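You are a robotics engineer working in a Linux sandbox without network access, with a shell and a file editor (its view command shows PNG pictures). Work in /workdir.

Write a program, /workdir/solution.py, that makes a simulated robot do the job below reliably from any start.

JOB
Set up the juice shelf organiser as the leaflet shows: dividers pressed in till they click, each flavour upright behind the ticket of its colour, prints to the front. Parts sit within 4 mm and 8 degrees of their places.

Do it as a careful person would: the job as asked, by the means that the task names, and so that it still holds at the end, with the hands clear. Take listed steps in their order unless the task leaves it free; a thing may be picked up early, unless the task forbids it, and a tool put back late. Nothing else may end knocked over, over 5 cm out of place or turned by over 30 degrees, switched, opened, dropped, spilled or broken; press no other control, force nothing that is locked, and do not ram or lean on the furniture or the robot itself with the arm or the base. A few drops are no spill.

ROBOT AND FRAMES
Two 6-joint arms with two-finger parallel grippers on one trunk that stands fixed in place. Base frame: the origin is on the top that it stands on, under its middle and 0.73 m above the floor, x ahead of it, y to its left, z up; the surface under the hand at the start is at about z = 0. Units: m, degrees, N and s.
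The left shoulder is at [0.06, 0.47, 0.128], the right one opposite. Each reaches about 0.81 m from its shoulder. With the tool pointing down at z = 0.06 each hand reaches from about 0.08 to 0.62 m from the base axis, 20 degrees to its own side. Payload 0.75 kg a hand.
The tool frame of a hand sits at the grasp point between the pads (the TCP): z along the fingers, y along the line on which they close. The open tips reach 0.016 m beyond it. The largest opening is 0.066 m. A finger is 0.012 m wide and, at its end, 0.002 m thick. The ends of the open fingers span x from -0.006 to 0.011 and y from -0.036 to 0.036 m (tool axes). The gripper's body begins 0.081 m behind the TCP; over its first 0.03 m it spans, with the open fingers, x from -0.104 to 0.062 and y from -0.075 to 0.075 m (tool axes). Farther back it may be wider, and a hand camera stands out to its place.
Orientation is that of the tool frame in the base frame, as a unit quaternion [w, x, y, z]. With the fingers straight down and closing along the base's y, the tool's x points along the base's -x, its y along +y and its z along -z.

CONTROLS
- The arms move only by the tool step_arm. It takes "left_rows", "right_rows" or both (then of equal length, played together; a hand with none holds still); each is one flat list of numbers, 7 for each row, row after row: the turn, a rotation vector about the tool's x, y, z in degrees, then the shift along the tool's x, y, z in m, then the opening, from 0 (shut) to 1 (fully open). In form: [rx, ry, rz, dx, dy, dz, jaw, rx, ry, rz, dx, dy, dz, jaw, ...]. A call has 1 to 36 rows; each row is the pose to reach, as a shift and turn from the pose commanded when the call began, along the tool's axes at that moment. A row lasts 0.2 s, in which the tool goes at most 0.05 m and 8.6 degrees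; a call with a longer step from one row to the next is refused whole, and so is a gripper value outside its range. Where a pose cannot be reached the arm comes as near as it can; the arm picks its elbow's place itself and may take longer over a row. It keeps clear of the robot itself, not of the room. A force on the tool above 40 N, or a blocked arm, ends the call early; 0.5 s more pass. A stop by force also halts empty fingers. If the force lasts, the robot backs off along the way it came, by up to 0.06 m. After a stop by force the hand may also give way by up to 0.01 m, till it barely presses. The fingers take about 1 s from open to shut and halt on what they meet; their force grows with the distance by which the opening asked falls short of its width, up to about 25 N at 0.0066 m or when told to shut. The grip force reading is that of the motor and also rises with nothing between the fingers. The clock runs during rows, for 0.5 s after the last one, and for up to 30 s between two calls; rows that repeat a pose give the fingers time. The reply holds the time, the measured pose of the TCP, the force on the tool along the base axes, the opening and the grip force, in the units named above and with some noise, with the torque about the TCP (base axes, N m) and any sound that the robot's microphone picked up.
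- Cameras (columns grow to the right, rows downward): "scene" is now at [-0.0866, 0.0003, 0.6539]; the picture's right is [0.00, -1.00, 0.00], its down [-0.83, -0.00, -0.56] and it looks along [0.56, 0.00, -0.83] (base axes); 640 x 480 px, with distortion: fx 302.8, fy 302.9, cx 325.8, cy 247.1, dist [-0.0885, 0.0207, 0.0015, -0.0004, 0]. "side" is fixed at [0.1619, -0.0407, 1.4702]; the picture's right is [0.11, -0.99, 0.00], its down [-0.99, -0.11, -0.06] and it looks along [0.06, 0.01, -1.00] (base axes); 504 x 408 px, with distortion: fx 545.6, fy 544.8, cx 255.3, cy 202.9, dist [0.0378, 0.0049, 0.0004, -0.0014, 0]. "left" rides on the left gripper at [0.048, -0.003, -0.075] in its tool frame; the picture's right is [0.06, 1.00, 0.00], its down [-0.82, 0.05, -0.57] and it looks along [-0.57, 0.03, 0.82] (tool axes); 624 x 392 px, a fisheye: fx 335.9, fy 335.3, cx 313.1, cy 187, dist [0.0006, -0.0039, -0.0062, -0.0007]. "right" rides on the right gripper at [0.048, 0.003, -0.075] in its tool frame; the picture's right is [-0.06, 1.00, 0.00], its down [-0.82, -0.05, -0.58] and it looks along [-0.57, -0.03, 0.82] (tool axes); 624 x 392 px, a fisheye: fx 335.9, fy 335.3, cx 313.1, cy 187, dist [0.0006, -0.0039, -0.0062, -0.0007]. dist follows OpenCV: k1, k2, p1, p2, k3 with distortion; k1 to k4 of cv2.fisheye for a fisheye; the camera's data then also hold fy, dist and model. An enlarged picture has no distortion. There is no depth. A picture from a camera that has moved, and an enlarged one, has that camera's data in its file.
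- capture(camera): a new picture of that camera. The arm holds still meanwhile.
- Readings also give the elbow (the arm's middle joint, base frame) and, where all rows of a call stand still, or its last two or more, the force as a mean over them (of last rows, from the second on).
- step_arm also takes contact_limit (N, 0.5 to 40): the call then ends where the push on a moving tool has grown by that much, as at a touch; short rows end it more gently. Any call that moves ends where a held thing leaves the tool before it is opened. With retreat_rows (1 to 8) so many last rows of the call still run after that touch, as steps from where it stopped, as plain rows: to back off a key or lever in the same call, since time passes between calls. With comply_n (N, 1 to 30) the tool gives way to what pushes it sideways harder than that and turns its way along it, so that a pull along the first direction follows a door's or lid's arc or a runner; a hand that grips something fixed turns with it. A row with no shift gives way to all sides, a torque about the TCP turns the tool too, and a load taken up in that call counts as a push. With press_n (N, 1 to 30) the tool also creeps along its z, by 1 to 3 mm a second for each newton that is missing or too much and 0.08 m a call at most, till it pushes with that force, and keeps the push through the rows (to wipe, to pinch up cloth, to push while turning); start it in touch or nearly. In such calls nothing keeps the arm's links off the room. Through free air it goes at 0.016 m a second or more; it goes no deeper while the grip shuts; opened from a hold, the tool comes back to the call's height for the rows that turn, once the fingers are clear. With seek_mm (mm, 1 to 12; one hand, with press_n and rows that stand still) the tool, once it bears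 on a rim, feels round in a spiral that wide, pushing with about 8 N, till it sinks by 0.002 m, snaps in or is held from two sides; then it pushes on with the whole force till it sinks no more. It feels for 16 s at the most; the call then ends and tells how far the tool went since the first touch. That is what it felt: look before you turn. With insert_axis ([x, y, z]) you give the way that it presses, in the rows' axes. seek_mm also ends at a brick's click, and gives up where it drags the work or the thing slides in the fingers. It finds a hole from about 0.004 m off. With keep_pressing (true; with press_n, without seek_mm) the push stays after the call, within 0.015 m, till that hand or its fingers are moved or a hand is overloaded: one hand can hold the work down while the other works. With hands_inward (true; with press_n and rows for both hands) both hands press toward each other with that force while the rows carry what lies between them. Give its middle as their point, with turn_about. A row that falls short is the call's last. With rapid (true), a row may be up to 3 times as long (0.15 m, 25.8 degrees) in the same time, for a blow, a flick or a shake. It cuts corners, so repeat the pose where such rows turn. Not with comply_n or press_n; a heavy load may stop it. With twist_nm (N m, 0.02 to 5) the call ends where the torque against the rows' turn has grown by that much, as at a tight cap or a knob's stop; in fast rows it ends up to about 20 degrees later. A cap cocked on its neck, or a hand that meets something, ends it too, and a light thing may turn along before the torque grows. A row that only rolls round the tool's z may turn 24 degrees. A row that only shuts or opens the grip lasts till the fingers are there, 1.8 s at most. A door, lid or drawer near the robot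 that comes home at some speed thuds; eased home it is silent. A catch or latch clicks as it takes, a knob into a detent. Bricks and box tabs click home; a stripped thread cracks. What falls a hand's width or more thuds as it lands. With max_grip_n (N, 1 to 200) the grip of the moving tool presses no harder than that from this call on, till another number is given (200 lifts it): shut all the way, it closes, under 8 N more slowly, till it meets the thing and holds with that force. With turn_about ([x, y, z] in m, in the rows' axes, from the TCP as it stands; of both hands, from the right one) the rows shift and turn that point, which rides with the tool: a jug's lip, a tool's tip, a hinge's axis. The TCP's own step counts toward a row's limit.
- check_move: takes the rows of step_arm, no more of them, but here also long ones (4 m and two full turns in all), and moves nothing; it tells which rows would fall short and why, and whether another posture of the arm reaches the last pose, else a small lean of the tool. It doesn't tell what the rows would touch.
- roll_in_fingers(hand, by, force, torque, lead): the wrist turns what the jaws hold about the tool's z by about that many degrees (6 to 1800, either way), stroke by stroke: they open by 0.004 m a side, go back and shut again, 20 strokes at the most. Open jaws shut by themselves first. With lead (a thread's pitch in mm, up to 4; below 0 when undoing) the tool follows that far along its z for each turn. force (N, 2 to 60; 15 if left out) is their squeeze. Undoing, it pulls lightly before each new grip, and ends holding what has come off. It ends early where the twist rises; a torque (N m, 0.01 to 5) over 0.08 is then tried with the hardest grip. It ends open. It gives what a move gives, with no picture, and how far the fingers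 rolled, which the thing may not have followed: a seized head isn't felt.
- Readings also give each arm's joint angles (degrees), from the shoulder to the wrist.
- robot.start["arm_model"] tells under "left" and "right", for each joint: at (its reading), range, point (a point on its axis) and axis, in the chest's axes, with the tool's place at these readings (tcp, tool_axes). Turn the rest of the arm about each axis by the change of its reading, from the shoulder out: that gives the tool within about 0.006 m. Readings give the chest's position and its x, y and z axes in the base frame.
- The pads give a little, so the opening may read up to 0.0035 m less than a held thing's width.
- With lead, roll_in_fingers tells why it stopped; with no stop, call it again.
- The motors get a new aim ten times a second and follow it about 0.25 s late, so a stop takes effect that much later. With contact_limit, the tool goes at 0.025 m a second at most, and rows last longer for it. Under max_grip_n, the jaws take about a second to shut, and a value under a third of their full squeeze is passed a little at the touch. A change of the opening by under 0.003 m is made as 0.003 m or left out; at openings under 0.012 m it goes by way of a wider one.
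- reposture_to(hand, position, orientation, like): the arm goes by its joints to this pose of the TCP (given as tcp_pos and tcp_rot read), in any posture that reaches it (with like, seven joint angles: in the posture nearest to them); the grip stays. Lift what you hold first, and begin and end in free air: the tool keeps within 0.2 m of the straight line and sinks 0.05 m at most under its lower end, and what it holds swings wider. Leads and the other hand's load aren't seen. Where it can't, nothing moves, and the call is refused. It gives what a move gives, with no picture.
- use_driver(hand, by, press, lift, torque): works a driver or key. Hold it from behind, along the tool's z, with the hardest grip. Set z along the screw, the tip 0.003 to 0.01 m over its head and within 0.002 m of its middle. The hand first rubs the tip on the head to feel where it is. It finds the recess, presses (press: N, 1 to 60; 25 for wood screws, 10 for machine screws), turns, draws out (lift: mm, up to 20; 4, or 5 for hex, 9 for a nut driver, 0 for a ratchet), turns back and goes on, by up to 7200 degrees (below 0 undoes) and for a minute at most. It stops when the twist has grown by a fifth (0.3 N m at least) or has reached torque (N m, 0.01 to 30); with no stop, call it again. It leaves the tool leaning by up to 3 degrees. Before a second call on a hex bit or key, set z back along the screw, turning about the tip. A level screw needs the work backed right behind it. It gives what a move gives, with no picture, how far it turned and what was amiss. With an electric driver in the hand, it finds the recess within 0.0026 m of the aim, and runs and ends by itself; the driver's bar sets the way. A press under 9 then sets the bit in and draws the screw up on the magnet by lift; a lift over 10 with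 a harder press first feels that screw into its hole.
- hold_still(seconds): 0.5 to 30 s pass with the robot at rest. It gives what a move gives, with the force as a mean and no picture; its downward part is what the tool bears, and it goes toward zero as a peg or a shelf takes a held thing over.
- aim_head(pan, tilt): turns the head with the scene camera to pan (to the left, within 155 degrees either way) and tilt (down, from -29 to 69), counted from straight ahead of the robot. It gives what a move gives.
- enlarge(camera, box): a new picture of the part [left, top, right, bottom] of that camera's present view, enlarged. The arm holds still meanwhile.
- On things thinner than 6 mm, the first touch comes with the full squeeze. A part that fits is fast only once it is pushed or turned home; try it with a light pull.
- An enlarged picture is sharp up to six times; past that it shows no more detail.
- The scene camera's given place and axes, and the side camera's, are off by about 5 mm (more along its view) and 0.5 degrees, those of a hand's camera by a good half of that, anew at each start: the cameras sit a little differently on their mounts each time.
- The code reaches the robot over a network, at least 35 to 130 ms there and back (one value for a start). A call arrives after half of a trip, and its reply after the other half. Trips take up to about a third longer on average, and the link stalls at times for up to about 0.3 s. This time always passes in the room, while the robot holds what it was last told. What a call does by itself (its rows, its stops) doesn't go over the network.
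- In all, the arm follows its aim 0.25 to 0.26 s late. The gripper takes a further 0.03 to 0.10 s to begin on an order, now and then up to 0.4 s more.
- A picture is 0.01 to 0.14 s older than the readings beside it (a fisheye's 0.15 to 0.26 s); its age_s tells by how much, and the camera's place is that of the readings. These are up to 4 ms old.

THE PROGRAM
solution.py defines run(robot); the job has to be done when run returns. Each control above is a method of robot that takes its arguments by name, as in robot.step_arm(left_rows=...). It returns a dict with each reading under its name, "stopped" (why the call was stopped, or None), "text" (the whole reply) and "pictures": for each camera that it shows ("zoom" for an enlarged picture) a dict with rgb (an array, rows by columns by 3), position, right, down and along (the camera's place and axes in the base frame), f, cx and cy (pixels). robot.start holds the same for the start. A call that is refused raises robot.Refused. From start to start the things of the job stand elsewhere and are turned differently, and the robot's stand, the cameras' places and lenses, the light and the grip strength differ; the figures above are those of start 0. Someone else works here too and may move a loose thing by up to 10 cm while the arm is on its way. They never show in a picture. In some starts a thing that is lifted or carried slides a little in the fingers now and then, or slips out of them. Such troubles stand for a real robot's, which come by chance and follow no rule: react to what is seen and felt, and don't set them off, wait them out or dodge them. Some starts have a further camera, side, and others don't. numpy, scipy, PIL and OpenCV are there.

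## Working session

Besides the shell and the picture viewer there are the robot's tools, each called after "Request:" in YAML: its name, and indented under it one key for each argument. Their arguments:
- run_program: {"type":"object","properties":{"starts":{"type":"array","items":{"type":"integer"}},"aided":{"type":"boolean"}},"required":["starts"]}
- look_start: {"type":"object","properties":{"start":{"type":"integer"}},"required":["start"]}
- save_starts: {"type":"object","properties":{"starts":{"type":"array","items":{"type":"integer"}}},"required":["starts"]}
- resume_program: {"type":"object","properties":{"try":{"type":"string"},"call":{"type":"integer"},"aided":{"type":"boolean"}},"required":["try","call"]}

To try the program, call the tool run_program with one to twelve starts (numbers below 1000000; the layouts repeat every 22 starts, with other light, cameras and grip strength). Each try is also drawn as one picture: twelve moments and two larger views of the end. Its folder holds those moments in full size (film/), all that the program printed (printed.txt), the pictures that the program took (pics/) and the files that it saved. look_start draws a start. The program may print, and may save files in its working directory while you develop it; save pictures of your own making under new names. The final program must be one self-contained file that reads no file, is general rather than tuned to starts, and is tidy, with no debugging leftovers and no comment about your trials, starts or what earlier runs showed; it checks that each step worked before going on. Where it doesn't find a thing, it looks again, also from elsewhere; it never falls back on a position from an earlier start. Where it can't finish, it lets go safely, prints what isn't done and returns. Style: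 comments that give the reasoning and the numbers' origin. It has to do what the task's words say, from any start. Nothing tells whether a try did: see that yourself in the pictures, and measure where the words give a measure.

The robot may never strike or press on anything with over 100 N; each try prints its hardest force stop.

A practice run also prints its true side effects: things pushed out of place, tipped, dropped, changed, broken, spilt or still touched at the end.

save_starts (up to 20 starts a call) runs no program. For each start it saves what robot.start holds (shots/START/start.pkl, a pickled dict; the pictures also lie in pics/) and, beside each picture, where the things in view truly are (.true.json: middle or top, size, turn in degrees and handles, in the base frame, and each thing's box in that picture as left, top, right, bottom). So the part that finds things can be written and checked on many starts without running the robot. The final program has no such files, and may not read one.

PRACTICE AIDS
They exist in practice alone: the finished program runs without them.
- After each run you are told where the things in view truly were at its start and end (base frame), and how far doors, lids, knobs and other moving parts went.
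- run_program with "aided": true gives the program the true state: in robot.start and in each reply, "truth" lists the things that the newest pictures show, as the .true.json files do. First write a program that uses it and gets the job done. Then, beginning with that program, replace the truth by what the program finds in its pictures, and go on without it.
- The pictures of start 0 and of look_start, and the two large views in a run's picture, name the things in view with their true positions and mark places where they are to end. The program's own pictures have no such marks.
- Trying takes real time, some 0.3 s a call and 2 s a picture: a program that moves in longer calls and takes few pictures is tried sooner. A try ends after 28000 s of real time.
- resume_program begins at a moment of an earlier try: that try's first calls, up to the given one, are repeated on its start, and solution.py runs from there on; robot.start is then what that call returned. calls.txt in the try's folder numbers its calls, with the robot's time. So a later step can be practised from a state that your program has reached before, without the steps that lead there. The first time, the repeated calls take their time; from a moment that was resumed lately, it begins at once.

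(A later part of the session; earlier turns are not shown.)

```bash
cd /workdir && cat src/b_vision.py
```

```text
# ------------------------------------------------------------------ shapes


class Solid:
    """A convex piece: the hull of some points, grown by the radius of its rounded edges."""

    def __init__(self, points, radius=0.0):
        self.core, self.radius = np.asarray(points, float), radius
        hull = ConvexHull(self.core)
        eq = hull.equations
        first = np.sort(np.unique(np.round(eq, 5) + 0.0, axis=0, return_index=True)[1])
        self.planes = eq[first] - [0, 0, 0, radius]
        self.triangles = [(self.core[s], e[:3]) for s, e in zip(hull.simplices, eq)]
        self.edges = []
        for i, others in enumerate(hull.neighbors):
            for k, j in enumerate(others):
                if i < j and eq[i, :3] @ eq[j, :3] < 0.9995:
                    a, b = self.core[np.delete(hull.simplices[i], k)]
                    self.edges.append((a, b, eq[i, :3], eq[j, :3]))
        self.middle = (self.core.min(0) + self.core.max(0)) / 2
        self.size = np.linalg.norm(self.core - self.middle, axis=1).max() + radius


def block(x0, x1, y0, y1, z0, z1, radius=0.0):
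    """A box between the given faces, in millimetres."""
    r = radius
    corners = list(itertools.product((x0 + r, x1 - r), (y0 + r, y1 - r), (z0 + r, z1 - r)))
    return Solid(np.array(corners) * MM, r * MM)


def prism(half_width, outline, radius=0.0):
    """A plate across x whose (y, z) outline is given in millimetres."""
    return Solid(np.array([(s * (half_width - radius), y, z) for y, z in outline for s in (-1, 1)]) * MM,
                 radius * MM)


def frame_lines(middle, u, v, shade=0):
    """The sides of a rectangle (middle and half sides in mm) that is drawn on the face looking along u x v.
    Shade is 1 where it is lighter than its surroundings, -1 where darker, else 0."""
    m, u, v = (np.array(a, float) * MM for a in (middle, u, v))
    n = unit(np.cross(u, v))
    return [(m + a - b, m + a + b, n, unit(a), shade) for a, b in ((u, v), (-u, v), (v, u), (-v, u))]


class Shape:
    """Convex pieces and drawn lines, with the points along their edges that are looked for in pictures.
    Shade is as for lines, but of the outline.  A crisp shape shows its creases as plainly as its outline."""
    PITCH = 1.5 * MM

    def __init__(self, solids, lines=(), shade=0, crisp=False):
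        self.solids, self.crisp = solids, crisp
        self.corners = np.vstack([s.core + s.radius * np.sign(s.core - s.middle) for s in solids])
        self.middle = (self.corners.min(0) + self.corners.max(0)) / 2
        self.size = np.linalg.norm(self.corners - self.middle, axis=1).max()
        rows = []
        edges = [(a, b, n1, n2, unit(n1 + n2), s.radius, k, shade)
                 for k, s in enumerate(solids) for a, b, n1, n2 in s.edges]
        for a, b, n1, n2, out, radius, k, sign in edges + [(a, b, n, n, o, 0, -1, s) for a, b, n, o, s in lines]:
            count = max(1, round(np.linalg.norm(b - a) / self.PITCH))
            for t in (np.arange(count) + 0.5) / count:
                rows.append(np.r_[a + t * (b - a), unit(b - a), n1, n2, out, radius, k, sign])
        self.samples = np.array(rows)
        rims = self.samples[self.samples[:, 16] >= 0][::3]
        self.rim = np.vstack([rims[:, :3] + rims[:, 15:16] * rims[:, 12:15]] + [s.core for s in solids])
        self._skin = None

    @property
    def skin(self):
        """Points about 4 mm apart on the surface, and their normals."""
        if self._skin is None:
            rows = []
            for s in self.solids:
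                for plane in s.planes:
                    n = plane[:3]
                    u = unit(np.cross(n, EX if abs(n[0]) < 0.9 else EY))
                    v = np.cross(n, u)
                    a, b = (np.linspace(w.min(), w.max(), 2 + int(np.ptp(w) / (4 * MM)))
                            for w in (s.core @ u, s.core @ v))
                    p = (a[:, None, None] * u + b[None, :, None] * v - plane[3] * n).reshape(-1, 3)
                    p = p[depth_in(s.planes, p) < 0.2 * MM]
                    rows.append(np.c_[p, np.tile(n, (len(p), 1))])
            rims = self.samples[self.samples[:, 16] >= 0][::2]
            rows.append(np.c_[rims[:, :3] + rims[:, 15:16] * rims[:, 12:15], rims[:, 12:15]])
            self._skin = np.vstack(rows)
        return self._skin


def depth_in(planes, points):
    """Below zero inside a convex piece; outside, a lower bound of the distance to it."""
    return (planes[:, :3] @ points.T + planes[:, 3:]).max(0)


class Body:
    """A shape at a pose.  Moves keep `margin` further from it.  It rides `on` a flat thing, or on none."""

    def __init__(self, shape, T, name="", tint=None, margin=0.0, on=None):
        self.shape, self.T, self.name, self.tint, self.margin, self.on = shape, T, name, tint, margin, on

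    def at(self, T):
        return Body(self.shape, T, self.name, self.tint, self.margin)

    @property
    def middle(self):
        return apply(self.T, self.shape.middle)

    @property
    def corners(self):
        return apply(self.T, self.shape.corners)


def hidden(points, eye, bodies, owner=None, pieces=None):
    """Which points lie behind a body, seen from the eye.  A point's own convex piece doesn't count;
    lines are drawn on the first piece."""
    out = np.zeros(len(points), bool)
    rays = unit(points - eye)
    for body in bodies:
        to = body.middle - eye
        near = np.flatnonzero(~out & (to @ to - np.maximum(rays @ to, 0) ** 2 < body.shape.size ** 2))
        if not len(near):
            continue
        back = inv(body.T)
        p, e = apply(back, points[near]), apply(back, eye)
        for k, solid in enumerate(body.shape.solids):
            # Pieces are shrunk a little, so that an edge lying on one isn't hidden by it.
            at_p = solid.planes[:, :3] @ p.T + solid.planes[:, 3:] + 0.35 * MM
            rate = (solid.planes[:, :3] @ e + solid.planes[:, 3] + 0.35 * MM)[:, None] - at_p
            t = -at_p / np.where(np.abs(rate) < 1e-12, 1e-12, rate)
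            enter = np.where(rate < -1e-12, t, 0).max(0).clip(0)
            hit = enter < np.where(rate >= -1e-12, t, 1).min(0).clip(None, 1)
            if body is owner:
                hit &= np.maximum(pieces[near], 0) != k
            out[near[hit]] = True
    return out


# ------------------------------------------------------------------ pictures


def camera_pose(picture):
    axes = np.array([picture["right"], picture["down"], picture["along"]], float).T
    u, _, vt = np.linalg.svd(axes)
    return pose(u @ vt, picture["position"])


class View:
    """A picture without distortion.  Its camera sits at `mount` on `rig`, which has a pose T.
    `blockers` are the parts of the robot that may stand in the way."""

    def __init__(self, rgb, f, centre, rig, mount=None, blockers=()):
        self.rgb, self.f, self.centre = rgb, f, np.array(centre, float)
        self.rig, self.mount, self.blockers = rig, np.eye(4) if mount is None else mount, list(blockers)
        self.size = np.array(rgb.shape[1::-1])
        self.made = {}

    @property
    def T(self):
        return self.rig.T @ self.mount

    def on(self, rig):
        """The same picture, with its camera on another rig."""
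        twin = copy.copy(self)
        twin.rig = rig
        return twin

    def level(self, blur):
        """Square roots of the colours, which even out dim and bright starts, smoothed by `blur` pixels."""
        if blur not in self.made:
            roots = np.sqrt(self.rgb.astype(np.float32) + 2)
            roots /= max(4.0, float(np.percentile(roots[::4, ::4], 80)))
            self.made[blur] = cv2.GaussianBlur(roots, (0, 0), blur)
        return self.made[blur]

    def project(self, points):
        c = apply(inv(self.T), points)
        return c[..., :2] / np.maximum(c[..., 2:], 1e-3) * self.f + self.centre

    def rays(self, uv):
        uv = np.asarray(uv, float)
        return np.concatenate([(uv - self.centre) / self.f, np.ones(uv.shape[:-1] + (1,))], -1) @ self.T[:3, :3].T

    def on_level(self, uv, z):
        """Where the rays of pixels meet the height z."""
        rays, eye = self.rays(uv), self.T[:3, 3]
        return eye + rays * ((z - eye[2]) / rays[..., 2])[..., None]

    def shows(self, uv, border=3):
        return ((uv > border) & (uv < self.size - 1 - border)).all(-1)


def lookup(image, uv):
    """The image at sub-pixel places; uv has the shape (rows, columns, 2)."""
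    uv = uv.astype(np.float32)
    return cv2.remap(image, uv[..., 0], uv[..., 1], cv2.INTER_LINEAR, borderMode=cv2.BORDER_REPLICATE)


# ------------------------------------------------------------------ fitting shapes to pictures


class Outline:
    """The edge points of one body that one view should show, about `gap` pixels apart."""

    def __init__(self, view, body, others, gap=5.0, most=500):
        self.view, self.body = view, body
        T, eye = body.T, view.T[:3, 3]
        scale = view.f / np.linalg.norm(body.middle - eye)
        stride = max(1, round(gap / (Shape.PITCH * scale)))
        s = body.shape.samples[::stride]
        sight = unit(apply(inv(T), eye) - s[:, :3])
        front1, front2 = (s[:, 6:9] * sight).sum(1), (s[:, 9:12] * sight).sum(1)
        keep = (np.maximum(front1, front2) > 0.03) & (np.abs((s[:, 3:6] * sight).sum(1)) < 0.99)
        keep &= (s[:, 16] >= 0) | (front1 > 0.15)
        keep &= view.shows(view.project(apply(T, s[:, :3])), 4)
        s, sight, rim = s[keep], sight[keep], (np.minimum(front1, front2) <= 0.03)[keep]
        # A rounded edge is seen where the line of sight grazes it if it is a rim, else at its middle.
        across = unit(np.cross(s[:, 3:6], sight))
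        across *= np.where((across * s[:, 12:15]).sum(1) < 0, -1, 1)[:, None]
        points = apply(T, s[:, :3] + s[:, 15:16] * np.where(rim[:, None], across, s[:, 12:15]))
        across = across @ T[:3, :3].T
        blockers = [b for b in others if b is not body] + view.blockers + [body]
        keep = np.flatnonzero(~hidden(points, eye, blockers, body, s[:, 16]) & (points[:, 2] > -3 * MM))
        spacing = Shape.PITCH * stride * max(1.0, len(keep) / most)
        keep = keep[np.linspace(0, len(keep) - 1, min(most, len(keep))).astype(int)]
        self.points, s, across = points[keep], s[keep], across[keep]
        self.tangent, self.across = s[:, 3:6] @ T[:3, :3].T, across
        self.length = spacing * np.sqrt(1 - (s[:, 3:6] * sight[keep]).sum(1) ** 2)  # as seen, for each point
        self.drawn = s[:, 16] < 0
        beyond = self.points + 1.2 * MM * across + 0.2 * unit(self.points - eye)
        self.outer = rim[keep] & ~self.drawn & ~hidden(beyond, eye, [body])
        self.shade = np.where(self.drawn | self.outer, s[:, 17], 0)
        self.plain = self.drawn | self.outer | body.shape.crisp
        self.uv = view.project(self.points)
        along = unit(view.project(self.points + 0.2 * MM * self.tangent) - self.uv)
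        self.normal = along[:, ::-1] * [1, -1]
        outward = view.project(self.points + 0.2 * MM * across) - self.uv
        self.normal *= np.where((self.normal * outward).sum(1) < 0, -1, 1)[:, None]

    def __len__(self):
        return len(self.points)

    def search(self, reach):
        """The three strongest edges within `reach` pixels across each point: offsets and strengths (0 to 1)."""
        step = 1.0 if reach <= 12 else 2.0
        offsets = np.arange(-math.ceil(reach / step) - 2, math.ceil(reach / step) + 3) * step
        line = self.uv[:, None] + offsets[None, :, None] * self.normal[:, None]
        side = 2.0 * self.normal[:, None, ::-1] * [1, -1]
        image = self.view.level(0.8 * step)
        profile = sum(lookup(image, line + k * side) for k in (-1, 0, 1)) / 3
        slope = (profile[:, 2:] - profile[:, :-2]) / 2
        size = np.linalg.norm(slope, axis=2)
        size[slope.sum(2) * self.shade[:, None] > 0] *= 0.15  # the wrong side is the lighter one
        a, b, c = size[:, :-2], size[:, 1:-1], size[:, 2:]
        peaks = np.where((b >= a) & (b > c), b, 0)
        place = offsets[2:-2] + step * 0.5 * (a - c) / np.minimum(a - 2 * b + c, -1e-9) * (peaks > 0)
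        best = np.argsort(-peaks / (1 + 0.5 * (offsets[2:-2] / reach) ** 2), axis=1)[:, :3]
        # Grain makes slopes of up to 0.008 a pixel; 0.04 is a plain edge.
        strength = np.clip((np.take_along_axis(peaks, best, 1) - 0.008) / 0.032, 0, 1)
        self.offsets, self.strength = np.take_along_axis(place, best, 1), np.sqrt(strength)

    def slopes(self, origin):
        """Pixels across the edge for each unit of a nudge of the points about `origin`."""
        T = self.view.T
        c = apply(inv(T), self.points)
        g = np.c_[self.normal, -(self.normal * c[:, :2]).sum(1) / c[:, 2]] * self.view.f / c[:, 2:]
        g = g @ T[:3, :3].T
        return np.c_[g, np.cross(self.points - origin, g)]

    def met(self, within=1.3):
        """For each point, how well the picture has an edge there (0 to 1)."""
        self.search(3)
        return (self.strength * np.exp(-0.5 * (self.offsets / within) ** 2)).max(1)


def near_to(item, T, metres, radians):
    """A belief that the pose of a body or rig is near T: spreads along and about the base axes."""
    spread = np.r_[np.broadcast_to(metres, 3), np.broadcast_to(radians, 3)]
    T = T.copy()
    return [item], lambda P: between(T, P) / spread


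def align(views, seen, others, free, beliefs, reaches=(12, 6, 3, 3), most=500):
    """Moves the bodies and rigs in `free` till the edges of the bodies in `seen` lie on those of the pictures.
    A belief is a list of free items and a function of their poses that gives errors in units of their spread.
    Returns the covariance of the nudges."""
    index = {id(item): slice(6 * k, 6 * k + 6) for k, item in enumerate(free)}
    count = 6 * len(free)
    H = np.eye(count)
    for reach in reaches:
        H0, g0 = np.eye(count), np.zeros(count)
        for items, errors in beliefs:
            poses = [item.T for item in items]
            e = errors(*poses)
            J = np.zeros((len(e), count))
            for k, item in enumerate(items):
                if id(item) in index:
                    J[:, index[id(item)]] = np.array(
                        [errors(*poses[:k], nudge(item.T, d), *poses[k + 1:]) - e for d in 1e-4 * np.eye(6)]).T / 1e-4
            H0, g0 = H0 + J.T @ J, g0 - J.T @ e
        rows, offsets, strength = [np.zeros((0, count))], [np.zeros((0, 3))], [np.zeros((0, 3))]
        for view, body in itertools.product(views, seen):
            if id(view.rig) not in index and id(body) not in index:
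                continue
            line = Outline(view, body, others, most=most)
            if len(line) < 4:
                continue
            line.search(reach)
            J = np.zeros((len(line), count))
            if id(body) in index:
                J[:, index[id(body)]] += line.slopes(body.T[:3, 3])
            if id(view.rig) in index:
                J[:, index[id(view.rig)]] -= line.slopes(view.rig.T[:3, 3])
            rows.append(J)
            offsets.append(line.offsets)
            # Creases inside a body are fainter than rims and drawn lines, and mislead a search from afar.
            strength.append(line.strength * np.where(line.plain, 1.0, 0.4 * (reach < 6))[:, None])
        J, offsets, strength = np.vstack(rows), np.vstack(offsets), np.vstack(strength)
        d = np.zeros(count)
        for width in np.geomspace(0.6 * reach, max(0.7, 0.2 * reach), 6):
            miss = offsets - (J @ d)[:, None]
            weight = strength / (1 + (miss / width) ** 2) ** 2
            pick = weight.argmax(1)[:, None]
            w = np.take_along_axis(weight, pick, 1)[:, 0] / max(1.5, width) ** 2
            H = H0 + (J * w[:, None]).T @ J
            d = np.linalg.solve(H, g0 + J.T @ (w * np.take_along_axis(offsets, pick, 1)[:, 0]))
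        for item in free:
            item.T = nudge(item.T, d[index[id(item)]])
    return np.linalg.inv(H)


def support(views, body, others, within=1.3):
    """The share of a body's rims and drawn lines that the pictures bear out, and how many points tell so."""
    met = []
    for view in views:
        line = Outline(view, body, others)
        if len(line):
            met.append(line.met(within)[line.plain])
    met = np.concatenate(met + [np.zeros(0)])
    return (float(met.mean()) if len(met) else 0.0), len(met)


def edge_maps(image, plain):
    """How well each pixel is an edge across each of 12 directions: of any kind, and growing lighter that way.
    A slope of `plain` counts in full."""
    gx, gy = (cv2.Sobel(image, cv2.CV_32F, i, 1 - i, scale=1 / 8) for i in (1, 0))
    total = np.sqrt((gx * gx + gy * gy).sum(2)) + 1e-6
    maps = np.zeros((12, 2) + total.shape, np.float32)
    for k in range(6):
        g = gx * math.cos(k * math.pi / 6) + gy * math.sin(k * math.pi / 6)
        size = np.sqrt((g * g).sum(2))
        size, rising = np.minimum(size / plain, 1) * (size / total) ** 3, g.sum(2) > 0
        maps[k], maps[k + 6] = (size, size * rising), (size, size * ~rising)
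    return maps


def edge_bins(outward, shade):
    n = outward * np.where(shade > 0, -1, 1)[:, None]
    return np.round(np.arctan2(n[:, 1], n[:, 0]) / (math.pi / 6)).astype(int) % 12


def slide(view, seen, others, reach, rolls=(0.0,), scales=(1.0,), count=1):
    """Coarse search: the best shifts, rolls and scalings of the bodies' outlines in the picture, within `reach`
    pixels.  Each comes as the pose that the camera would have, were it the camera that is off."""
    lines = [Outline(view, body, others, gap=8, most=250) for body in seen]
    lines = [line for line in lines if len(line)]
    if not lines:
        return []
    clear = np.concatenate([line.plain for line in lines])
    uv, normal, points, shade = (np.concatenate([getattr(line, key) for line in lines])[clear]
                                 for key in ("uv", "normal", "points", "shade"))
    if len(uv) < 8:
        return []
    k = 3  # the search runs on a picture this many times smaller
    small = cv2.resize(view.level(1.6), None, fx=1 / k, fy=1 / k, interpolation=cv2.INTER_AREA)
    r = math.ceil(reach / k)
    maps = np.pad(edge_maps(small, 0.05), ((0, 0), (0, 0), (2 * r + 40,) * 2, (2 * r + 40,) * 2), constant_values=0.15)
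    middle, found = uv.mean(0), []
    for roll, scale in itertools.product(rolls, scales):
        R = rot(EZ * roll)[:2, :2]
        moved = middle + scale * (uv - middle) @ R.T
        bins = edge_bins(normal @ R.T, shade)
        cells = np.clip(np.round((moved + 0.5) / k - 0.5).astype(int), -30, view.size // k + 30) + r + 40
        score = sum(maps[b, int(s != 0), y:y + 2 * r + 1, x:x + 2 * r + 1] for b, s, (x, y) in zip(bins, shade, cells))
        tops = np.argwhere(score == cv2.dilate(score, np.ones((5, 5))))
        for y, x in tops[np.argsort(-score[tuple(tops.T)])[:count]]:
            found.append((score[y, x] / len(uv), roll, scale, k * np.array([x - r, y - r])))
    out = []
    T, target = view.T, points.mean(0)
    for score, roll, scale, offset in sorted(found, key=lambda f: -f[0]):
        if all(np.linalg.norm(offset - other) > 4 * k for _, other in out) and len(out) < count:
            was, now = unit(view.rays(middle)), unit(view.rays(middle + offset))
            R = rot(np.cross(now, was)) @ rot(-roll * now)
            eye = target + (T[:3, 3] - target) / scale
            out.append((pose(R @ T[:3, :3], eye), offset))
    return [T for T, _ in out]
```

```bash
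cd /workdir && sed -n 1,280p src/d_find.py
```

```text
# ------------------------------------------------------------------ finding things in pictures


class Rig:
    """Whatever carries a camera; fits move its pose T."""

    def __init__(self, T):
        self.T = T


def reproject(views, rig, mount, f, centre, size):
    """One view made of several that were taken from the same point."""
    rgb = np.zeros((size[1], size[0], 3), np.uint8)
    out = View(rgb, f, centre, rig, mount, views[0].blockers)
    covered = np.zeros(rgb.shape[:2], bool)
    for view in views:
        K, K_out = (np.array([[v.f, 0, v.centre[0]], [0, v.f, v.centre[1]], [0, 0, 1]]) for v in (view, out))
        H = K_out @ out.T[:3, :3].T @ view.T[:3, :3] @ np.linalg.inv(K)
        source = cv2.GaussianBlur(view.rgb, (0, 0), 0.4 * view.f / f) if view.f > 1.5 * f else view.rgb
        part = cv2.warpPerspective(source, H, tuple(size), borderMode=cv2.BORDER_REPLICATE)
        inside = cv2.warpPerspective(np.ones(view.rgb.shape[:2], np.uint8), H, tuple(size), flags=cv2.INTER_NEAREST) > 0
        both = inside & covered
        if both.sum() > 500:
            # The camera brightens dark parts of its view; the overlap tells by how much.
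            part = cv2.convertScaleAbs(part, alpha=rgb[both].mean() / max(1.0, part[both].mean()))
        fresh = inside if covered.any() else np.ones_like(inside)
        rgb[fresh] = part[fresh]
        covered |= inside
    return out


def top_view(view, pixel, z):
    """The view turned to look straight down; what lies at the height z then keeps its size wherever it is."""
    eye = view.T[:3, 3]
    down = pose(np.array([-EY, -EX, -EZ]).T, eye)
    centre = ((REACHED[1][1] - eye[1]) / pixel, (REACHED[0][1] - eye[0]) / pixel)
    size = [int(np.ptp(span) / pixel) for span in REACHED[::-1]]
    return reproject([view], view.rig, inv(view.rig.T) @ down, (eye[2] - z) / pixel, centre, size)


# The part of the top that the arms can work on, with room for the leaflet behind it: x and y.
REACHED = ((-0.04, 0.76), (-0.72, 0.72))


def in_reach(point):
    return all(low < x < high for x, (low, high) in zip(point, REACHED))


def search_flat(view, shape, z, turns, count, span=(-0.72, 0.72)):
    """Where a flat thing may lie: its edges at the height z are slid over the whole top, at each of the turns."""
    pixel = 3 * MM
    top = top_view(view, pixel / 2, z)
    small = cv2.resize(top.level(1.4), None, fx=0.5, fy=0.5, interpolation=cv2.INTER_AREA)
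    pad = int(shape.size / pixel) + 2
    maps = np.pad((edge_maps(small, 0.035) * 255).astype(np.uint8), ((0, 0), (0, 0), (pad, pad), (pad, pad)))
    s = shape.samples[(np.abs(shape.samples[:, 2] - z) < 2 * MM) & (np.abs(shape.samples[:, 5]) < 0.1)]
    s = s[np.linspace(0, len(s) - 1, 200).astype(int)]
    left, right = (int((REACHED[1][1] - y) / pixel) for y in span[::-1])
    rows, columns = small.shape[0], min(right, small.shape[1]) - left
    best, best_turn = np.zeros((rows, columns), np.uint16), np.zeros((rows, columns))
    for angle in turns:
        R = rot(EZ * angle)
        cells = np.round(-(s[:, :3] @ R.T)[:, 1::-1] / pixel).astype(int) + [pad + left, pad]
        bins = edge_bins(-(s[:, 12:15] @ R.T)[:, 1::-1], s[:, 17])
        score = np.zeros_like(best)
        for b, shade, (u, v) in zip(bins, s[:, 17], cells):
            score += maps[b, int(shade != 0), v:v + rows, u:u + columns]
        best_turn[score > best] = angle
        best = np.maximum(best, score)
    tops = np.argwhere(best == cv2.dilate(best, np.ones((9, 9))))
    tops = tops[np.argsort(-best[tuple(tops.T)].astype(int))[:count]]
    return [flat_pose(*top.on_level((2 * (u + left) + 0.5, 2 * v + 0.5), z)[:2], 0, best_turn[v, u]) for v, u in tops]


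def lies_flat(body, metres=0.02, radians=5 * DEG):
    """A belief that a body lies on the top, about where it is thought to be."""
    return near_to(body, level_part(body.T), (metres, metres, 0.1 * MM), (0.03 * DEG, 0.03 * DEG, radians))


def best_fit(view, shape, poses, others, name, reaches=(10, 6, 3, 3)):
    """The best of some rough poses on the top: its support, the body, and the view with the camera shifted to suit
    it (a wrong camera height would otherwise leave only half of the edges met)."""
    found = []
    for T in poses:
        rig = Rig(view.rig.T)
        loose, body = view.on(rig), Body(shape, T, name)
        beliefs = [lies_flat(body), near_to(rig, rig.T, 5 * MM, 0.1 * DEG)]
        align([loose], [body], others, [body, rig], beliefs, reaches, most=400)
        found.append((support([loose], body, others)[0], body, loose))
    return max(found, key=lambda f: f[0])


def jiggled(view, fit, others):
    """A flat thing has parallel edges 4 to 8 mm apart, so a fit may be one edge off: tries it again from around."""
    for _ in range(3):
        _, body, loose = fit
        steps = [flat_pose(x * MM, y * MM, 0, a * DEG) for x, y, a in
                 ((5, 0, 0), (-5, 0, 0), (0, 6, 0), (0, -6, 0), (0, 3, 1), (0, -3, 1), (0, 3, -1), (0, -3, -1))]
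        T = moved_for(view, body, loose.T)
        better = best_fit(view, body.shape, [T @ step for step in steps], others, body.name, (4, 3, 3))
        if better[0] < fit[0] + 0.01:
            break
        fit = better
    return fit


def moved_for(view, body, camera):
    """The flat pose in which a body looks, from the view's camera, as it would look from `camera`."""
    T = view.T @ inv(camera) @ body.T
    return flat_pose(*view.on_level(view.project(T[:3, 3]), 0)[:2], 0, yaw_of(T))


def find_deck(view, others=()):
    poses = search_flat(view, DECK, 16 * MM, np.radians(np.arange(0, 180, 2.5)), 3, (-0.45, 0.45))
    # Turned about, its stripes and slots fall on themselves if it is also shifted by 12 mm.
    flips = (np.eye(4), turn(EZ, math.pi) @ shift(y=-12 * MM))
    return best_fit(view, DECK, [T @ flip for T in poses for flip in flips], list(others), "deck")


def stock_on(T):
    """Where the dividers and the tickets stand on a tray with the pose T."""
    return ([Body(DIVIDER, T @ shift(x * MM, 65 * MM, 8 * MM), "divider") for x in RACK_SLOTS] +
            [Body(TICKET, T @ shift(x * MM, -105 * MM, 8 * MM), "ticket") for x in BAR_SLOTS])


def wood_view(view):
    return View(cv2.merge([(150 * tints(view)["wood"] + 50).astype(np.uint8)] * 3), view.f, view.centre, view.rig)


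def find_tray_and_board(view, others):
    """Both are wooden plates of one size.  The tray is the one with the grey dividers over a corner."""
    tint = tints(view)
    plates = search_flat(wood_view(view), WOOD_PATCH, 8 * MM, np.radians(np.arange(0, 180, 2)), 6)
    plates = plates[:1] + [T for T in plates if apart(T, plates[0])[0] > 0.27][:1]
    grey = 1 - np.maximum.reduce([tint[name] for name in FLAVOURS + ("wood",)])

    def greyness(T):
        return lookup(grey, view.project(np.vstack([apply(b.T, DIVIDER.rim) for b in stock_on(T)[:4]]))[None]).mean()

    rough = Body(STOCKED, max([T @ turn(EZ, a) for T in plates for a in (0, math.pi)], key=greyness))
    cameras = slide(view, [rough], others, 30, np.radians([-2, -1, 0, 1, 2]), (0.98, 1, 1.02), 4)
    tray = best_fit(view, STOCKED, [moved_for(view, rough, camera) for camera in cameras], others, "tray")
    rest = [T for T in plates if apart(T, rough.T)[0] > 0.2]
    board = jiggled(view, best_fit(view, BOARD, rest, others, "board"), others) if rest else None
    return jiggled(view, tray, others), board


def level_camera(view, fits):
    """Finds the camera's height and tilt from the things that lie flat on the top, and puts them in its frame."""
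    rig, nominal, bodies = view.rig, view.rig.T, [body for _, body, _ in fits]
    middles = np.array([apply(inv(loose.rig.T), body.T[:3, 3]) for _, body, loose in fits])
    spread = np.array([8 * MM, 0.6 * DEG, 0.6 * DEG])

    def tilted(x):
        return nudge(nominal, np.r_[0, 0, x * spread, 0])

    rig.T = tilted(least_squares(lambda x: np.r_[x, apply(tilted(x), middles)[:, 2] / (2 * MM)], np.zeros(3)).x)
    for _, body, loose in fits:
        body.T = moved_for(view, body, loose.T)
    beliefs = [near_to(rig, nominal, (0.3 * MM, 0.3 * MM, spread[0]), (*spread[1:], 0.02 * DEG))]
    align([view], bodies, bodies, [rig] + bodies, beliefs + [lies_flat(body) for body in bodies], (4, 3, 3, 3), 900)


def leaflet_pose(x, y, yaw):
    return flat_pose(x, y, 1.5 * MM, yaw) @ turn(EX, -LEAFLET_LEAN)


def find_leaflet(view, others):
    """The leaflet stands somewhere behind the work and faces the robot."""
    found = []
    for x, y in itertools.product((0.5, 0.6), (-0.15, 0.0, 0.15)):
        rough = Body(LEAFLET, leaflet_pose(x, y, -90 * DEG))
        for camera in slide(view, [rough], others, 130, np.radians([-4, -2, 0, 2, 4]), (0.96, 0.98, 1, 1.02, 1.04), 2):
            T = view.T @ inv(camera) @ rough.T
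            foot = view.on_level(view.project(T[:3, 3]), 0)
            body = Body(LEAFLET, leaflet_pose(foot[0], foot[1], yaw_of(T)), "leaflet")
            align([view], [body], others, [body], [near_to(body, body.T, (0.03, 0.03, 0.5 * MM), (0.3 * DEG, 0.3 * DEG, 8 * DEG))],
                  (20, 12, 6, 3, 3), most=400)
            found.append((support([view], body, others, 2.0)[0], body))
    return max(found, key=lambda f: f[0], default=(0.0, None))


def tints(view):
    """How much each pixel looks like each flavour, like wood, and like a black back stop (0 to 1)."""
    if "tints" not in view.made:
        image = cv2.GaussianBlur(view.rgb.astype(np.float32) + 1, (0, 0), 1.0)
        # White is the colour of the bright, dull pixels, which are mostly the top's.
        few = image[::5, ::5]
        dull = few[cv2.cvtColor(few, cv2.COLOR_RGB2HSV)[..., 1] < 0.25]
        dull = dull if len(dull) > 50 else few.reshape(-1, 3)
        white = np.median(dull[dull.sum(1) >= np.percentile(dull.sum(1), 65)], axis=0)
        hue, rich, light = cv2.split(cv2.cvtColor(image / white, cv2.COLOR_RGB2HSV))

        def above(x, middle, width):
            return np.clip((x - middle) / width + 0.5, 0, 1)

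        def hues(middle, half):
            return above(half, np.abs((hue - middle + 180) % 360 - 180), 8)

        # Wood has the hue of the orange cartons; they are richer by 0.3, whatever the camera makes of both.
        warm = hues(32, 17) * above(rich, 0.22, 0.08)
        wood = rich[(warm > 0.5) & (rich < 0.66)]
        orange = above(rich, (np.median(wood) if len(wood) > 0.02 * rich.size else 0.46) + 0.22, 0.08)
        lit = above(light, 0.4, 0.15)
        view.made["tints"] = dict(
            guava=hues(103, 25) * above(rich, 0.33, 0.1) * lit, litchi=hues(350, 20) * above(rich, 0.42, 0.1) * lit,
            orange=warm * orange * above(light, 0.55, 0.15), wood=warm * (1 - orange),
            stop=(1 - above(light, 0.42, 0.16)) * (1 - hues(150, 50) * above(rich, 0.25, 0.1)) *
            (1 - above(rich * light, 0.11, 0.05)))
    return view.made["tints"]


def silhouette(view, body, canvas, value=1, scale=1.0, origin=(0, 0)):
    for solid in body.shape.solids:
        points = apply(body.T, solid.core + 0.7 * solid.radius * np.sign(solid.core - solid.middle))
        if apply(inv(view.T), points)[:, 2].min() > 5 * MM:
            uv = (view.project(points) - origin) * scale
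            cv2.fillConvexPoly(canvas, cv2.convexHull(np.round(uv * 8).astype(np.int32)), value, shift=3)
    return canvas


def gaps_under(points, supports):
    """How far each point is from the top or the nearest of the supports; below zero if it is sunk in."""
    gaps, middle = points[:, 2], points.mean(0)
    for body in supports:
        if np.linalg.norm(body.middle - middle) < body.shape.size + 0.08:
            inside = apply(inv(body.T), points)
            for solid in body.shape.solids:
                under = solid.planes[:, 2] < -0.9 if body.shape.size > 0.1 else np.zeros(len(solid.planes), bool)
                gaps = np.minimum(gaps, depth_in(solid.planes[~under], inside))
    return gaps


def rests(body, supports, spread=0.5 * MM):
    return [body], lambda T: gaps_under(apply(T, body.shape.rim), supports).min(keepdims=True) / spread


def turns_about_z(ups, step, span=360):
    """Orientations in which each of the given directions of a thing points up."""
    out = []
    for up in unit(ups):
        axis = np.cross(up, EZ)
        R = rot((unit(axis) if np.linalg.norm(axis) > 1e-6 else EX) * math.acos(up[2]))
        out += [rot(EZ * a) @ R for a in np.radians(np.arange(0, span, step))]
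    return np.array(out)


def all_round(count):
    k = np.arange(count) + 0.5
    z, angle = 1 - 2 * k / count, k * math.pi * (3 - math.sqrt(5))
    return np.c_[np.sqrt(1 - z * z) * np.cos(angle), np.sqrt(1 - z * z) * np.sin(angle), z]


def face_ups(shape):
    """The up directions of a thing that lies on a broad face of its hull."""
    hull = ConvexHull(np.vstack([solid.core for solid in shape.solids]))
    areas = {}
    for simplex, plane in zip(hull.simplices, hull.equations):
        a, b, c = hull.points[simplex]
        key = tuple(np.round(-plane[:3], 2) + 0.0)
        areas[key] = areas.get(key, 0) + np.linalg.norm(np.cross(b - a, c - a)) / 2
    return np.array([key for key, area in areas.items() if area > 200 * MM * MM])


@functools.lru_cache(maxsize=None)
def attitudes(shape):
    """The orientations to try for a loose thing, and which of them are rests on a flat top.  Leaning on something,
    a thing mostly keeps one of its edges on the top, so it is tipped about one of its own axes."""
    flat = turns_about_z(face_ups(shape), 5)
    angles = np.radians(np.arange(0, 360, 12))
    tipped = [math.cos(a) * u + math.sin(a) * v for a in angles for u, v in ((EZ, EX), (EZ, EY))]
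    leaning = turns_about_z(tipped if shape is not STOP else np.vstack([tipped, all_round(60)]), 12)
    return np.vstack([flat, leaning]), np.arange(len(flat) + len(leaning)) < len(flat)


def marks_of(shape):
    """Points on a shape with their normals, and whether each has the thing's tint (1) or not (0)."""
    return CARTON_MARKS if shape is CARTON else np.c_[shape.skin[::5], np.ones(len(shape.skin[::5]))]
```

```bash
cd /workdir && sed -n 280,540p src/d_find.py; cat exp/p2.py
```

```text
@functools.lru_cache(maxsize=None)
def aspects(shape):
    """How a shape looks from 300 directions: 60 points on its edges (place, tangent, outward, shade, length, whether
    plain) and 24 on its faces (place, tint), and the area that it covers."""
    sights, edges, faces, areas = all_round(300), [], [], []
    body, marks = Body(shape, shift(z=1)), marks_of(shape)
    for sight in sights:
        eye = body.middle + 0.5 * sight
        camera = pose(turns_about_z([-sight], 360)[0].T, eye)
        view = View(np.zeros((400, 400, 3), np.uint8), 1000, (200, 200), Rig(camera))
        line = Outline(view, body, [], gap=3)
        pick = np.searchsorted(np.cumsum(line.length), (np.arange(60) + 0.5) / 60 * line.length.sum())
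        edges.append(np.c_[line.points - body.middle, line.tangent, line.across, line.shade,
                           np.full(len(line), line.length.sum() / 60), line.plain][pick])
        seen = np.maximum(marks[:, 3:6] @ sight, 0) * ~hidden(apply(body.T, marks[:, :3]), eye, [body])
        pick = np.searchsorted(np.cumsum(seen), (np.arange(24) + 0.5) / 24 * seen.sum())
        faces.append(np.c_[marks[:, :3] - shape.middle, marks[:, 6]][pick])
        areas.append(silhouette(view, body, view.rgb[..., 0].copy()).sum() * (0.5 / 1000) ** 2)
    return sights, np.array(edges), np.array(faces), np.array(areas)


# Evidence for a pose is counted in metres of edge.  Any line meets some edge by chance, which is taken off: more for
# outlines, which have to show, than for creases, which may not.  A square centimetre of the right tint is worth 1 cm.
CHANCE_PLAIN, CHANCE_CREASE, TINT_WORTH = 0.42, 0.3, 100.0


def match_aspects(view, shape, like, unseen, seed, level, count):
    """The poses near the pixel `seed`, on a support at the height `level`, in which a shape's edges and tint best
    meet the picture's.  Pixels that are `unseen` count for nothing."""
    turns, flat = attitudes(shape)
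    sights, edges, faces, areas = aspects(shape)
    play, half = 13, 40  # in cells, of which 22 make the shape's radius
    cell = shape.size / 22 * view.f / apply(inv(view.T), view.on_level(seed, level + 0.5 * shape.size))[2]
    grid = np.stack(np.meshgrid(*[np.arange(-half, half, 0.5) * cell] * 2), -1) + seed
    maps = edge_maps(lookup(view.level(max(0.8, round(0.35 * cell, 1))), grid), 0.04).reshape(24, *grid.shape[:2])
    maps = np.array([cv2.blur(cv2.dilate(m, np.ones((3, 3))), (3, 3))[::2, ::2] for m in maps]) - CHANCE_PLAIN
    tint = cv2.blur(lookup(like, grid), (3, 3))[::2, ::2] - 0.5
    maps = np.concatenate([maps, maps[::2] + CHANCE_PLAIN - CHANCE_CREASE, [-tint, tint]])
    maps *= (1 - lookup(unseen, grid[::2, ::2])) * view.shows(grid[::2, ::2])
    windows = np.lib.stride_tricks.sliding_window_view(maps, (2 * play + 1,) * 2, axis=(1, 2))

    lowest = np.einsum("nj,pj->np", turns[:, 2], shape.corners - shape.middle).min(1)
    middles = view.on_level(np.tile(seed, (len(turns), 1)), level - lowest)
    nearest = (np.einsum("nij,ni->nj", turns, view.T[:3, 3] - middles) @ sights.T).argmax(1)
    edges, faces = edges[nearest], faces[nearest]

    def placed(local):
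        return view.project(np.einsum("nij,npj->npi", turns, local) + middles[:, None])

    uv = placed(edges[..., :3])
    normal = (placed(edges[..., :3] + MM * edges[..., 3:6]) - uv)[..., ::-1] * [1, -1]
    normal *= np.where(((placed(edges[..., :3] + MM * edges[..., 6:9]) - uv) * normal).sum(2) < 0, -1, 1)[..., None]
    bins = edge_bins(normal.reshape(-1, 2), edges[..., 9].ravel()).reshape(uv.shape[:2])
    channels = np.c_[np.where(edges[..., 11] > 0, 2 * bins + (edges[..., 9] != 0), 24 + bins), 36 + faces[..., 3]]
    worth = np.c_[edges[..., 10], np.repeat(areas[nearest, None] * TINT_WORTH / 24, 24, 1)].astype(np.float32)
    cells = np.round((np.hstack([uv, placed(faces[..., :3])]) - seed) / cell + half - play).astype(int)
    cells = cells.clip(0, windows.shape[1] - 1)
    score = np.zeros((len(turns), 2 * play + 1, 2 * play + 1), np.float32)
    for channel, weight, (u, v) in zip(channels.astype(int).T, worth.T, cells.transpose(1, 2, 0)):
        score += weight[:, None, None] * windows[channel, v, u]

    poses, score = [], score.reshape(len(turns), -1)
    for group, most in ((flat, count // 2), (~flat, count)):
        for k in np.flatnonzero(group)[np.argsort(-score[group].max(1))[:60]]:
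            v, u = divmod(score[k].argmax(), 2 * play + 1)
            middle = view.on_level(seed + (np.array([u, v]) - play) * cell, level - lowest[k])
            T = pose(turns[k], middle - turns[k] @ shape.middle)
            if len(poses) < most and not any(alike(shape, T, other) for other in poses):
                poses.append(T)
    return poses


def alike(shape, A, B):
    """Whether two poses of a shape look much the same.  All but a back stop look the same when turned about."""
    twins = [B] if shape is STOP else [B, B @ turn(EZ, math.pi)]
    return any(np.abs(apply(A, shape.corners) - apply(T, shape.corners)).max() < 0.25 * shape.size for T in twins)


def tint_agreement(view, body, others):
    """The share of a thing's seen face that has the tint that it should have, and the share that is seen."""
    marks = marks_of(body.shape)
    points, eye = apply(body.T, marks[:, :3]), view.T[:3, 3]
    facing = np.maximum((marks[:, 3:6] @ body.T[:3, :3].T * unit(eye - points)).sum(1), 0)
    facing *= ~hidden(points, eye, [body])
    uv = view.project(points)
    seen = facing * view.shows(uv) * ~hidden(points, eye, [b for b in others if b is not body] + view.blockers)
    if seen.sum() < 1:
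        return 0.5, 0.0
    agreed = 1 - np.abs(lookup(tints(view)[body.tint], uv[None])[0] - marks[:, 6])
    return agreed @ seen / seen.sum(), seen.sum() / facing.sum()


def evidence(views, body, others):
    """How much the pictures speak for a loose thing's pose, and that as a share of the most that they could."""
    total = most = 0.0
    for view in views:
        line = Outline(view, body, others, gap=3)
        if len(line):
            chance = np.where(line.plain, CHANCE_PLAIN, CHANCE_CREASE)
            within = max(1.3, 0.4 * MM * view.f / np.linalg.norm(body.middle - view.T[:3, 3]))
            total += line.length @ (line.met(within) - chance)
            most += line.length @ (1 - chance)
            if body.tint and body.shape in (CARTON, STOP):
                agreed, seen = tint_agreement(view, body, others)
                sights, _, _, areas = aspects(body.shape)
                area = seen * TINT_WORTH * areas[(sights @ body.T[:3, :3].T @ (view.T[:3, 3] - body.middle)).argmax()]
                total, most = total + area * (agreed - 0.5), most + area * 0.5
    return total, total / (most + 0.02)


def unsteadiness(body, supports):
    """How far a thing's middle is from standing over the points on which it touches, and how far it is sunk in."""
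    points = apply(body.T, body.shape.rim)
    gaps = gaps_under(points, supports)
    touching = points[gaps < max(gaps.min(), 0) + 2.5 * MM, :2] - body.middle[:2]
    ways = np.array([(math.cos(a), math.sin(a)) for a in np.radians(np.arange(0, 360, 15))])
    return max(0.0, (touching @ ways.T).min(0).max() - 3 * MM) + max(0.0, abs(gaps.min()) - MM)


def settle_fit(views, body, others, supports, reaches=(8, 6, 4, 3, 3)):
    """Fits a loose thing's pose.  Returns its evidence, less some if it couldn't rest so, and its share."""
    beliefs = [near_to(body, body.T, 8 * MM, 6 * DEG), rests(body, supports)]
    align(views, [body], others, [body], beliefs, reaches, most=220)
    total, share = evidence(views, body, others)
    return total - 5 * len(views) * min(unsteadiness(body, supports), 12 * MM), share


def level_at(place, supports):
    """The height of the broad support under a place."""
    return max([0.0] + [body.shape.solids[0].core[:, 2].max() for body in supports if body.shape.size > 0.1 and
                        depth_in(body.shape.solids[0].planes, apply(inv(body.T), [[*place[:2], 4 * MM]]))[0] < 0])


def rested(view, shape, T, supports):
    """The pose moved along the line of sight till it rests on the top or on a broad support."""
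    sight = unit(apply(T, shape.middle) - view.T[:3, 3])
    for _ in range(3):
        gap = gaps_under(apply(T, shape.rim), [body for body in supports if body.shape.size > 0.1]).min()
        T = shift(*sight * gap / max(0.3, -sight[2])) @ T
    return T


def fit_near(view, tint, seed, others, supports, unseen, count=12):
    """The likeliest poses of a carton or back stop at a pixel, best first, each with its evidence and share."""
    shape = STOP if tint == "stop" else CARTON
    level = min(8 * MM, level_at(view.on_level(seed, 0.03), supports))
    found = []
    for T in match_aspects(view, shape, tints(view)[tint], unseen, seed, level, count):
        body = Body(shape, rested(view, shape, T, supports), tint, tint)
        found.append((*settle_fit([view], body, others, supports), body))
    return sorted(found, key=lambda f: -f[0])


def seeds(view, like, size, floor):
    """The middles of patches of a tint that are about `size` across or more, the fullest first."""
    span = size * view.f / np.linalg.norm(view.on_level(view.size / 2, 0.03) - view.T[:3, 3])
    k = max(1, int(span / 10))
    small = cv2.GaussianBlur(cv2.resize(like, None, fx=1 / k, fy=1 / k, interpolation=cv2.INTER_AREA), (0, 0),
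                             0.42 * span / k)
    small = small - 0.7 * cv2.GaussianBlur(small, (0, 0), 1.2 * span / k)  # wide patches are something else
    tops = np.argwhere((small == cv2.dilate(small, np.ones((9, 9)))) & (small > floor))
    return [(k * (np.array([u, v]) + 0.5) - 0.5) for v, u in tops[np.argsort(-small[tuple(tops.T)])]]


def find_loose(view, wanted, others, supports):
    """Looks for cartons and back stops; `wanted` lists their tints.  The plainest is taken first, and what it covers
    no longer counts for or against the rest, so that half-hidden things are found too."""
    wanted, found, tried = list(wanted), [], []
    unseen = np.zeros(view.rgb.shape[:2], np.float32)
    for body in view.blockers + [b for b in others if b.tint]:
        silhouette(view, body, unseen)
    robot = np.zeros_like(unseen)
    for body in view.blockers:
        silhouette(view, body, robot)
    robot = cv2.blur(robot, (int(0.08 * view.f),) * 2) > 0.02  # its model may be two degrees off
    while wanted:
        for tint in set(wanted):
            like = tints(view)[tint] * (1 - cv2.dilate(unseen, np.ones((7, 7))))
            places = seeds(view, like, *((0.03, 0.16) if tint == "stop" else (0.045, 0.1)))
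            places = [p for p in places if in_reach(view.on_level(p, 0.03)) and
                      not (tint == "stop" and robot[int(p[1]), int(p[0])])]
            for seed in places[:12]:
                if all(t != tint or np.linalg.norm(seed - s) > 0.012 * view.f for t, s, _ in tried):
                    tried.append((tint, seed, fit_near(view, tint, seed, others + found, supports, unseen)[0]))
        fits = [fit for tint, _, fit in tried if tint in wanted and fit[1] > 0.25]
        if not fits:
            break
        body = max(fits, key=lambda fit: fit[0])[2]
        wanted.remove(body.tint)
        found.append(body)
        silhouette(view, body, unseen)
        middle = view.project(body.middle)
        tried = [t for t in tried if np.linalg.norm(t[1] - middle) > 0.16 * view.f]
    return found


def best_of(views, body, starts, others, beliefs, reaches=(10, 6, 4, 3, 3)):
    """Fits a body's edges from each of some poses, and leaves it at the best fit, whose share is returned.
    Its tint isn't used: close up, faces mirror what is around them."""
    others, found = [b for b in others if b is not body], []
    for T in starts:
        trial = Body(body.shape, T)
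        held_to = beliefs(trial)
        align(views, [trial], others, [trial], held_to, reaches, most=250)
        total, share = evidence(views, trial, others)
        doubt = sum(np.sum(errors(trial.T) ** 2) for _, errors in held_to)
        found.append((total - 1.5 * MM * doubt, share, trial.T))
    _, share, body.T = max(found, key=lambda f: f[0])
    return share


def turn_dot_back(view, carton, others):
    """A carton's two wide faces look alike, but the foil dot for the straw is by its back right corner.
    Turns the pose about if need be, and returns whether the dot was seen."""
    spots = apply(carton.T, np.array([[(s * (13.3 + x), s * (11 + y), 120.2) for x, y in
                                       ((0, 0), (2, 0), (-2, 0), (0, 2), (0, -2))] for s in (1, -1)]) * MM)
    eye, uv = view.T[:3, 3], view.project(spots)
    blockers = [b for b in others if b is not carton] + view.blockers
    if carton.T[:3, 2] @ unit(eye - spots[0, 0]) < 0.3 or not view.shows(uv).all() or hidden(spots[:, 0], eye, blockers).any():
        return False
    colours = lookup(view.rgb, uv).mean(1) + 1
    grey = colours.min(1) / colours.max(1)  # about 0.85 for foil, 0.2 to 0.6 for the print
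    if grey[1] > grey[0]:
        carton.T = carton.T @ turn(EZ, math.pi)
    return abs(grey[0] - grey[1]) > 0.12


def flavours_at(view, patches, blockers):
    """Shares the flavours out among three patches of points, by their tints."""
    scores = []
    for points in patches:
        seen = ~hidden(points, view.T[:3, 3], blockers + view.blockers)
        uv = view.project(points)[None]
        scores.append({name: lookup(tints(view)[name], uv)[0] @ seen / (seen.sum() + 5) for name in FLAVOURS})
    return max(itertools.permutations(FLAVOURS), key=lambda order: sum(s[name] for s, name in zip(scores, order)))


def patch_on(T, xs, y, zs):
    return apply(T, np.array([(x, y, z) for x in np.linspace(*xs, 12) for z in np.linspace(*zs, 6)]) * MM)


def seen_share(view, body, others):
    """How much of a thing's outline isn't hidden."""
    bare = view.on(view.rig)
    bare.blockers = []
    return Outline(view, body, others).length.sum() / (Outline(bare, body, []).length.sum() + MM)


def find_again(view, flat, others):
    """The best fit of a flat thing that has been moved."""
    if flat.shape is DECK:
        return jiggled(view, find_deck(view, others), others)
    plates = search_flat(wood_view(view), WOOD_PATCH, 8 * MM, yaw_of(flat.T) + np.radians(np.arange(-44, 45, 2)), 4)
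    return jiggled(view, best_fit(view, flat.shape, [T for T in plates if apart(T, flat.T)[0] < 0.15] + [flat.T],
                                  others, flat.name), others)
import sys; sys.argv=sys.argv[:1]
exec(open('exp/p1.py').read())
W=build(20); W.move_flat(W.deck,flat_pose(.22,.005,0,0)); J=Job(W)
for k,b in enumerate(W.things[:4]):
    b.T=J.seats[k].poses(W.deck)[0]; b.on=W.deck
for seat in J.seats:
    G=seat.poses(W.deck)[0]; b=Body(seat.shape,G); txt=''
    for a in W.arms:
        c=[(stance_cost(a,b,g,G),g) for g in grips(seat.shape) if g.final and g.cost==0]
        c=sorted([x for x in c if x[0]<9],key=lambda x:x[0])[:4]
        sp=W.space(a,*[t for t in W.things if apart(t.T,G)[0]<.001])
        txt+=' | '+a.hand[0]+' '+' '.join('%.2f/%.0f/%s'%(k,180-tilt_of(G@g.tool)/DEG,(lambda w:'-' if w is None else '%.0f'%(w.lifts[0][2]/MM))(access(sp,b,g,G,LEAVING))) for k,g in c)
    print(seat.name,txt)
print({k:len(grips(s)) for k,s in dict(c=CARTON,s=STOP,d=DIVIDER,t=TICKET).items()})
```

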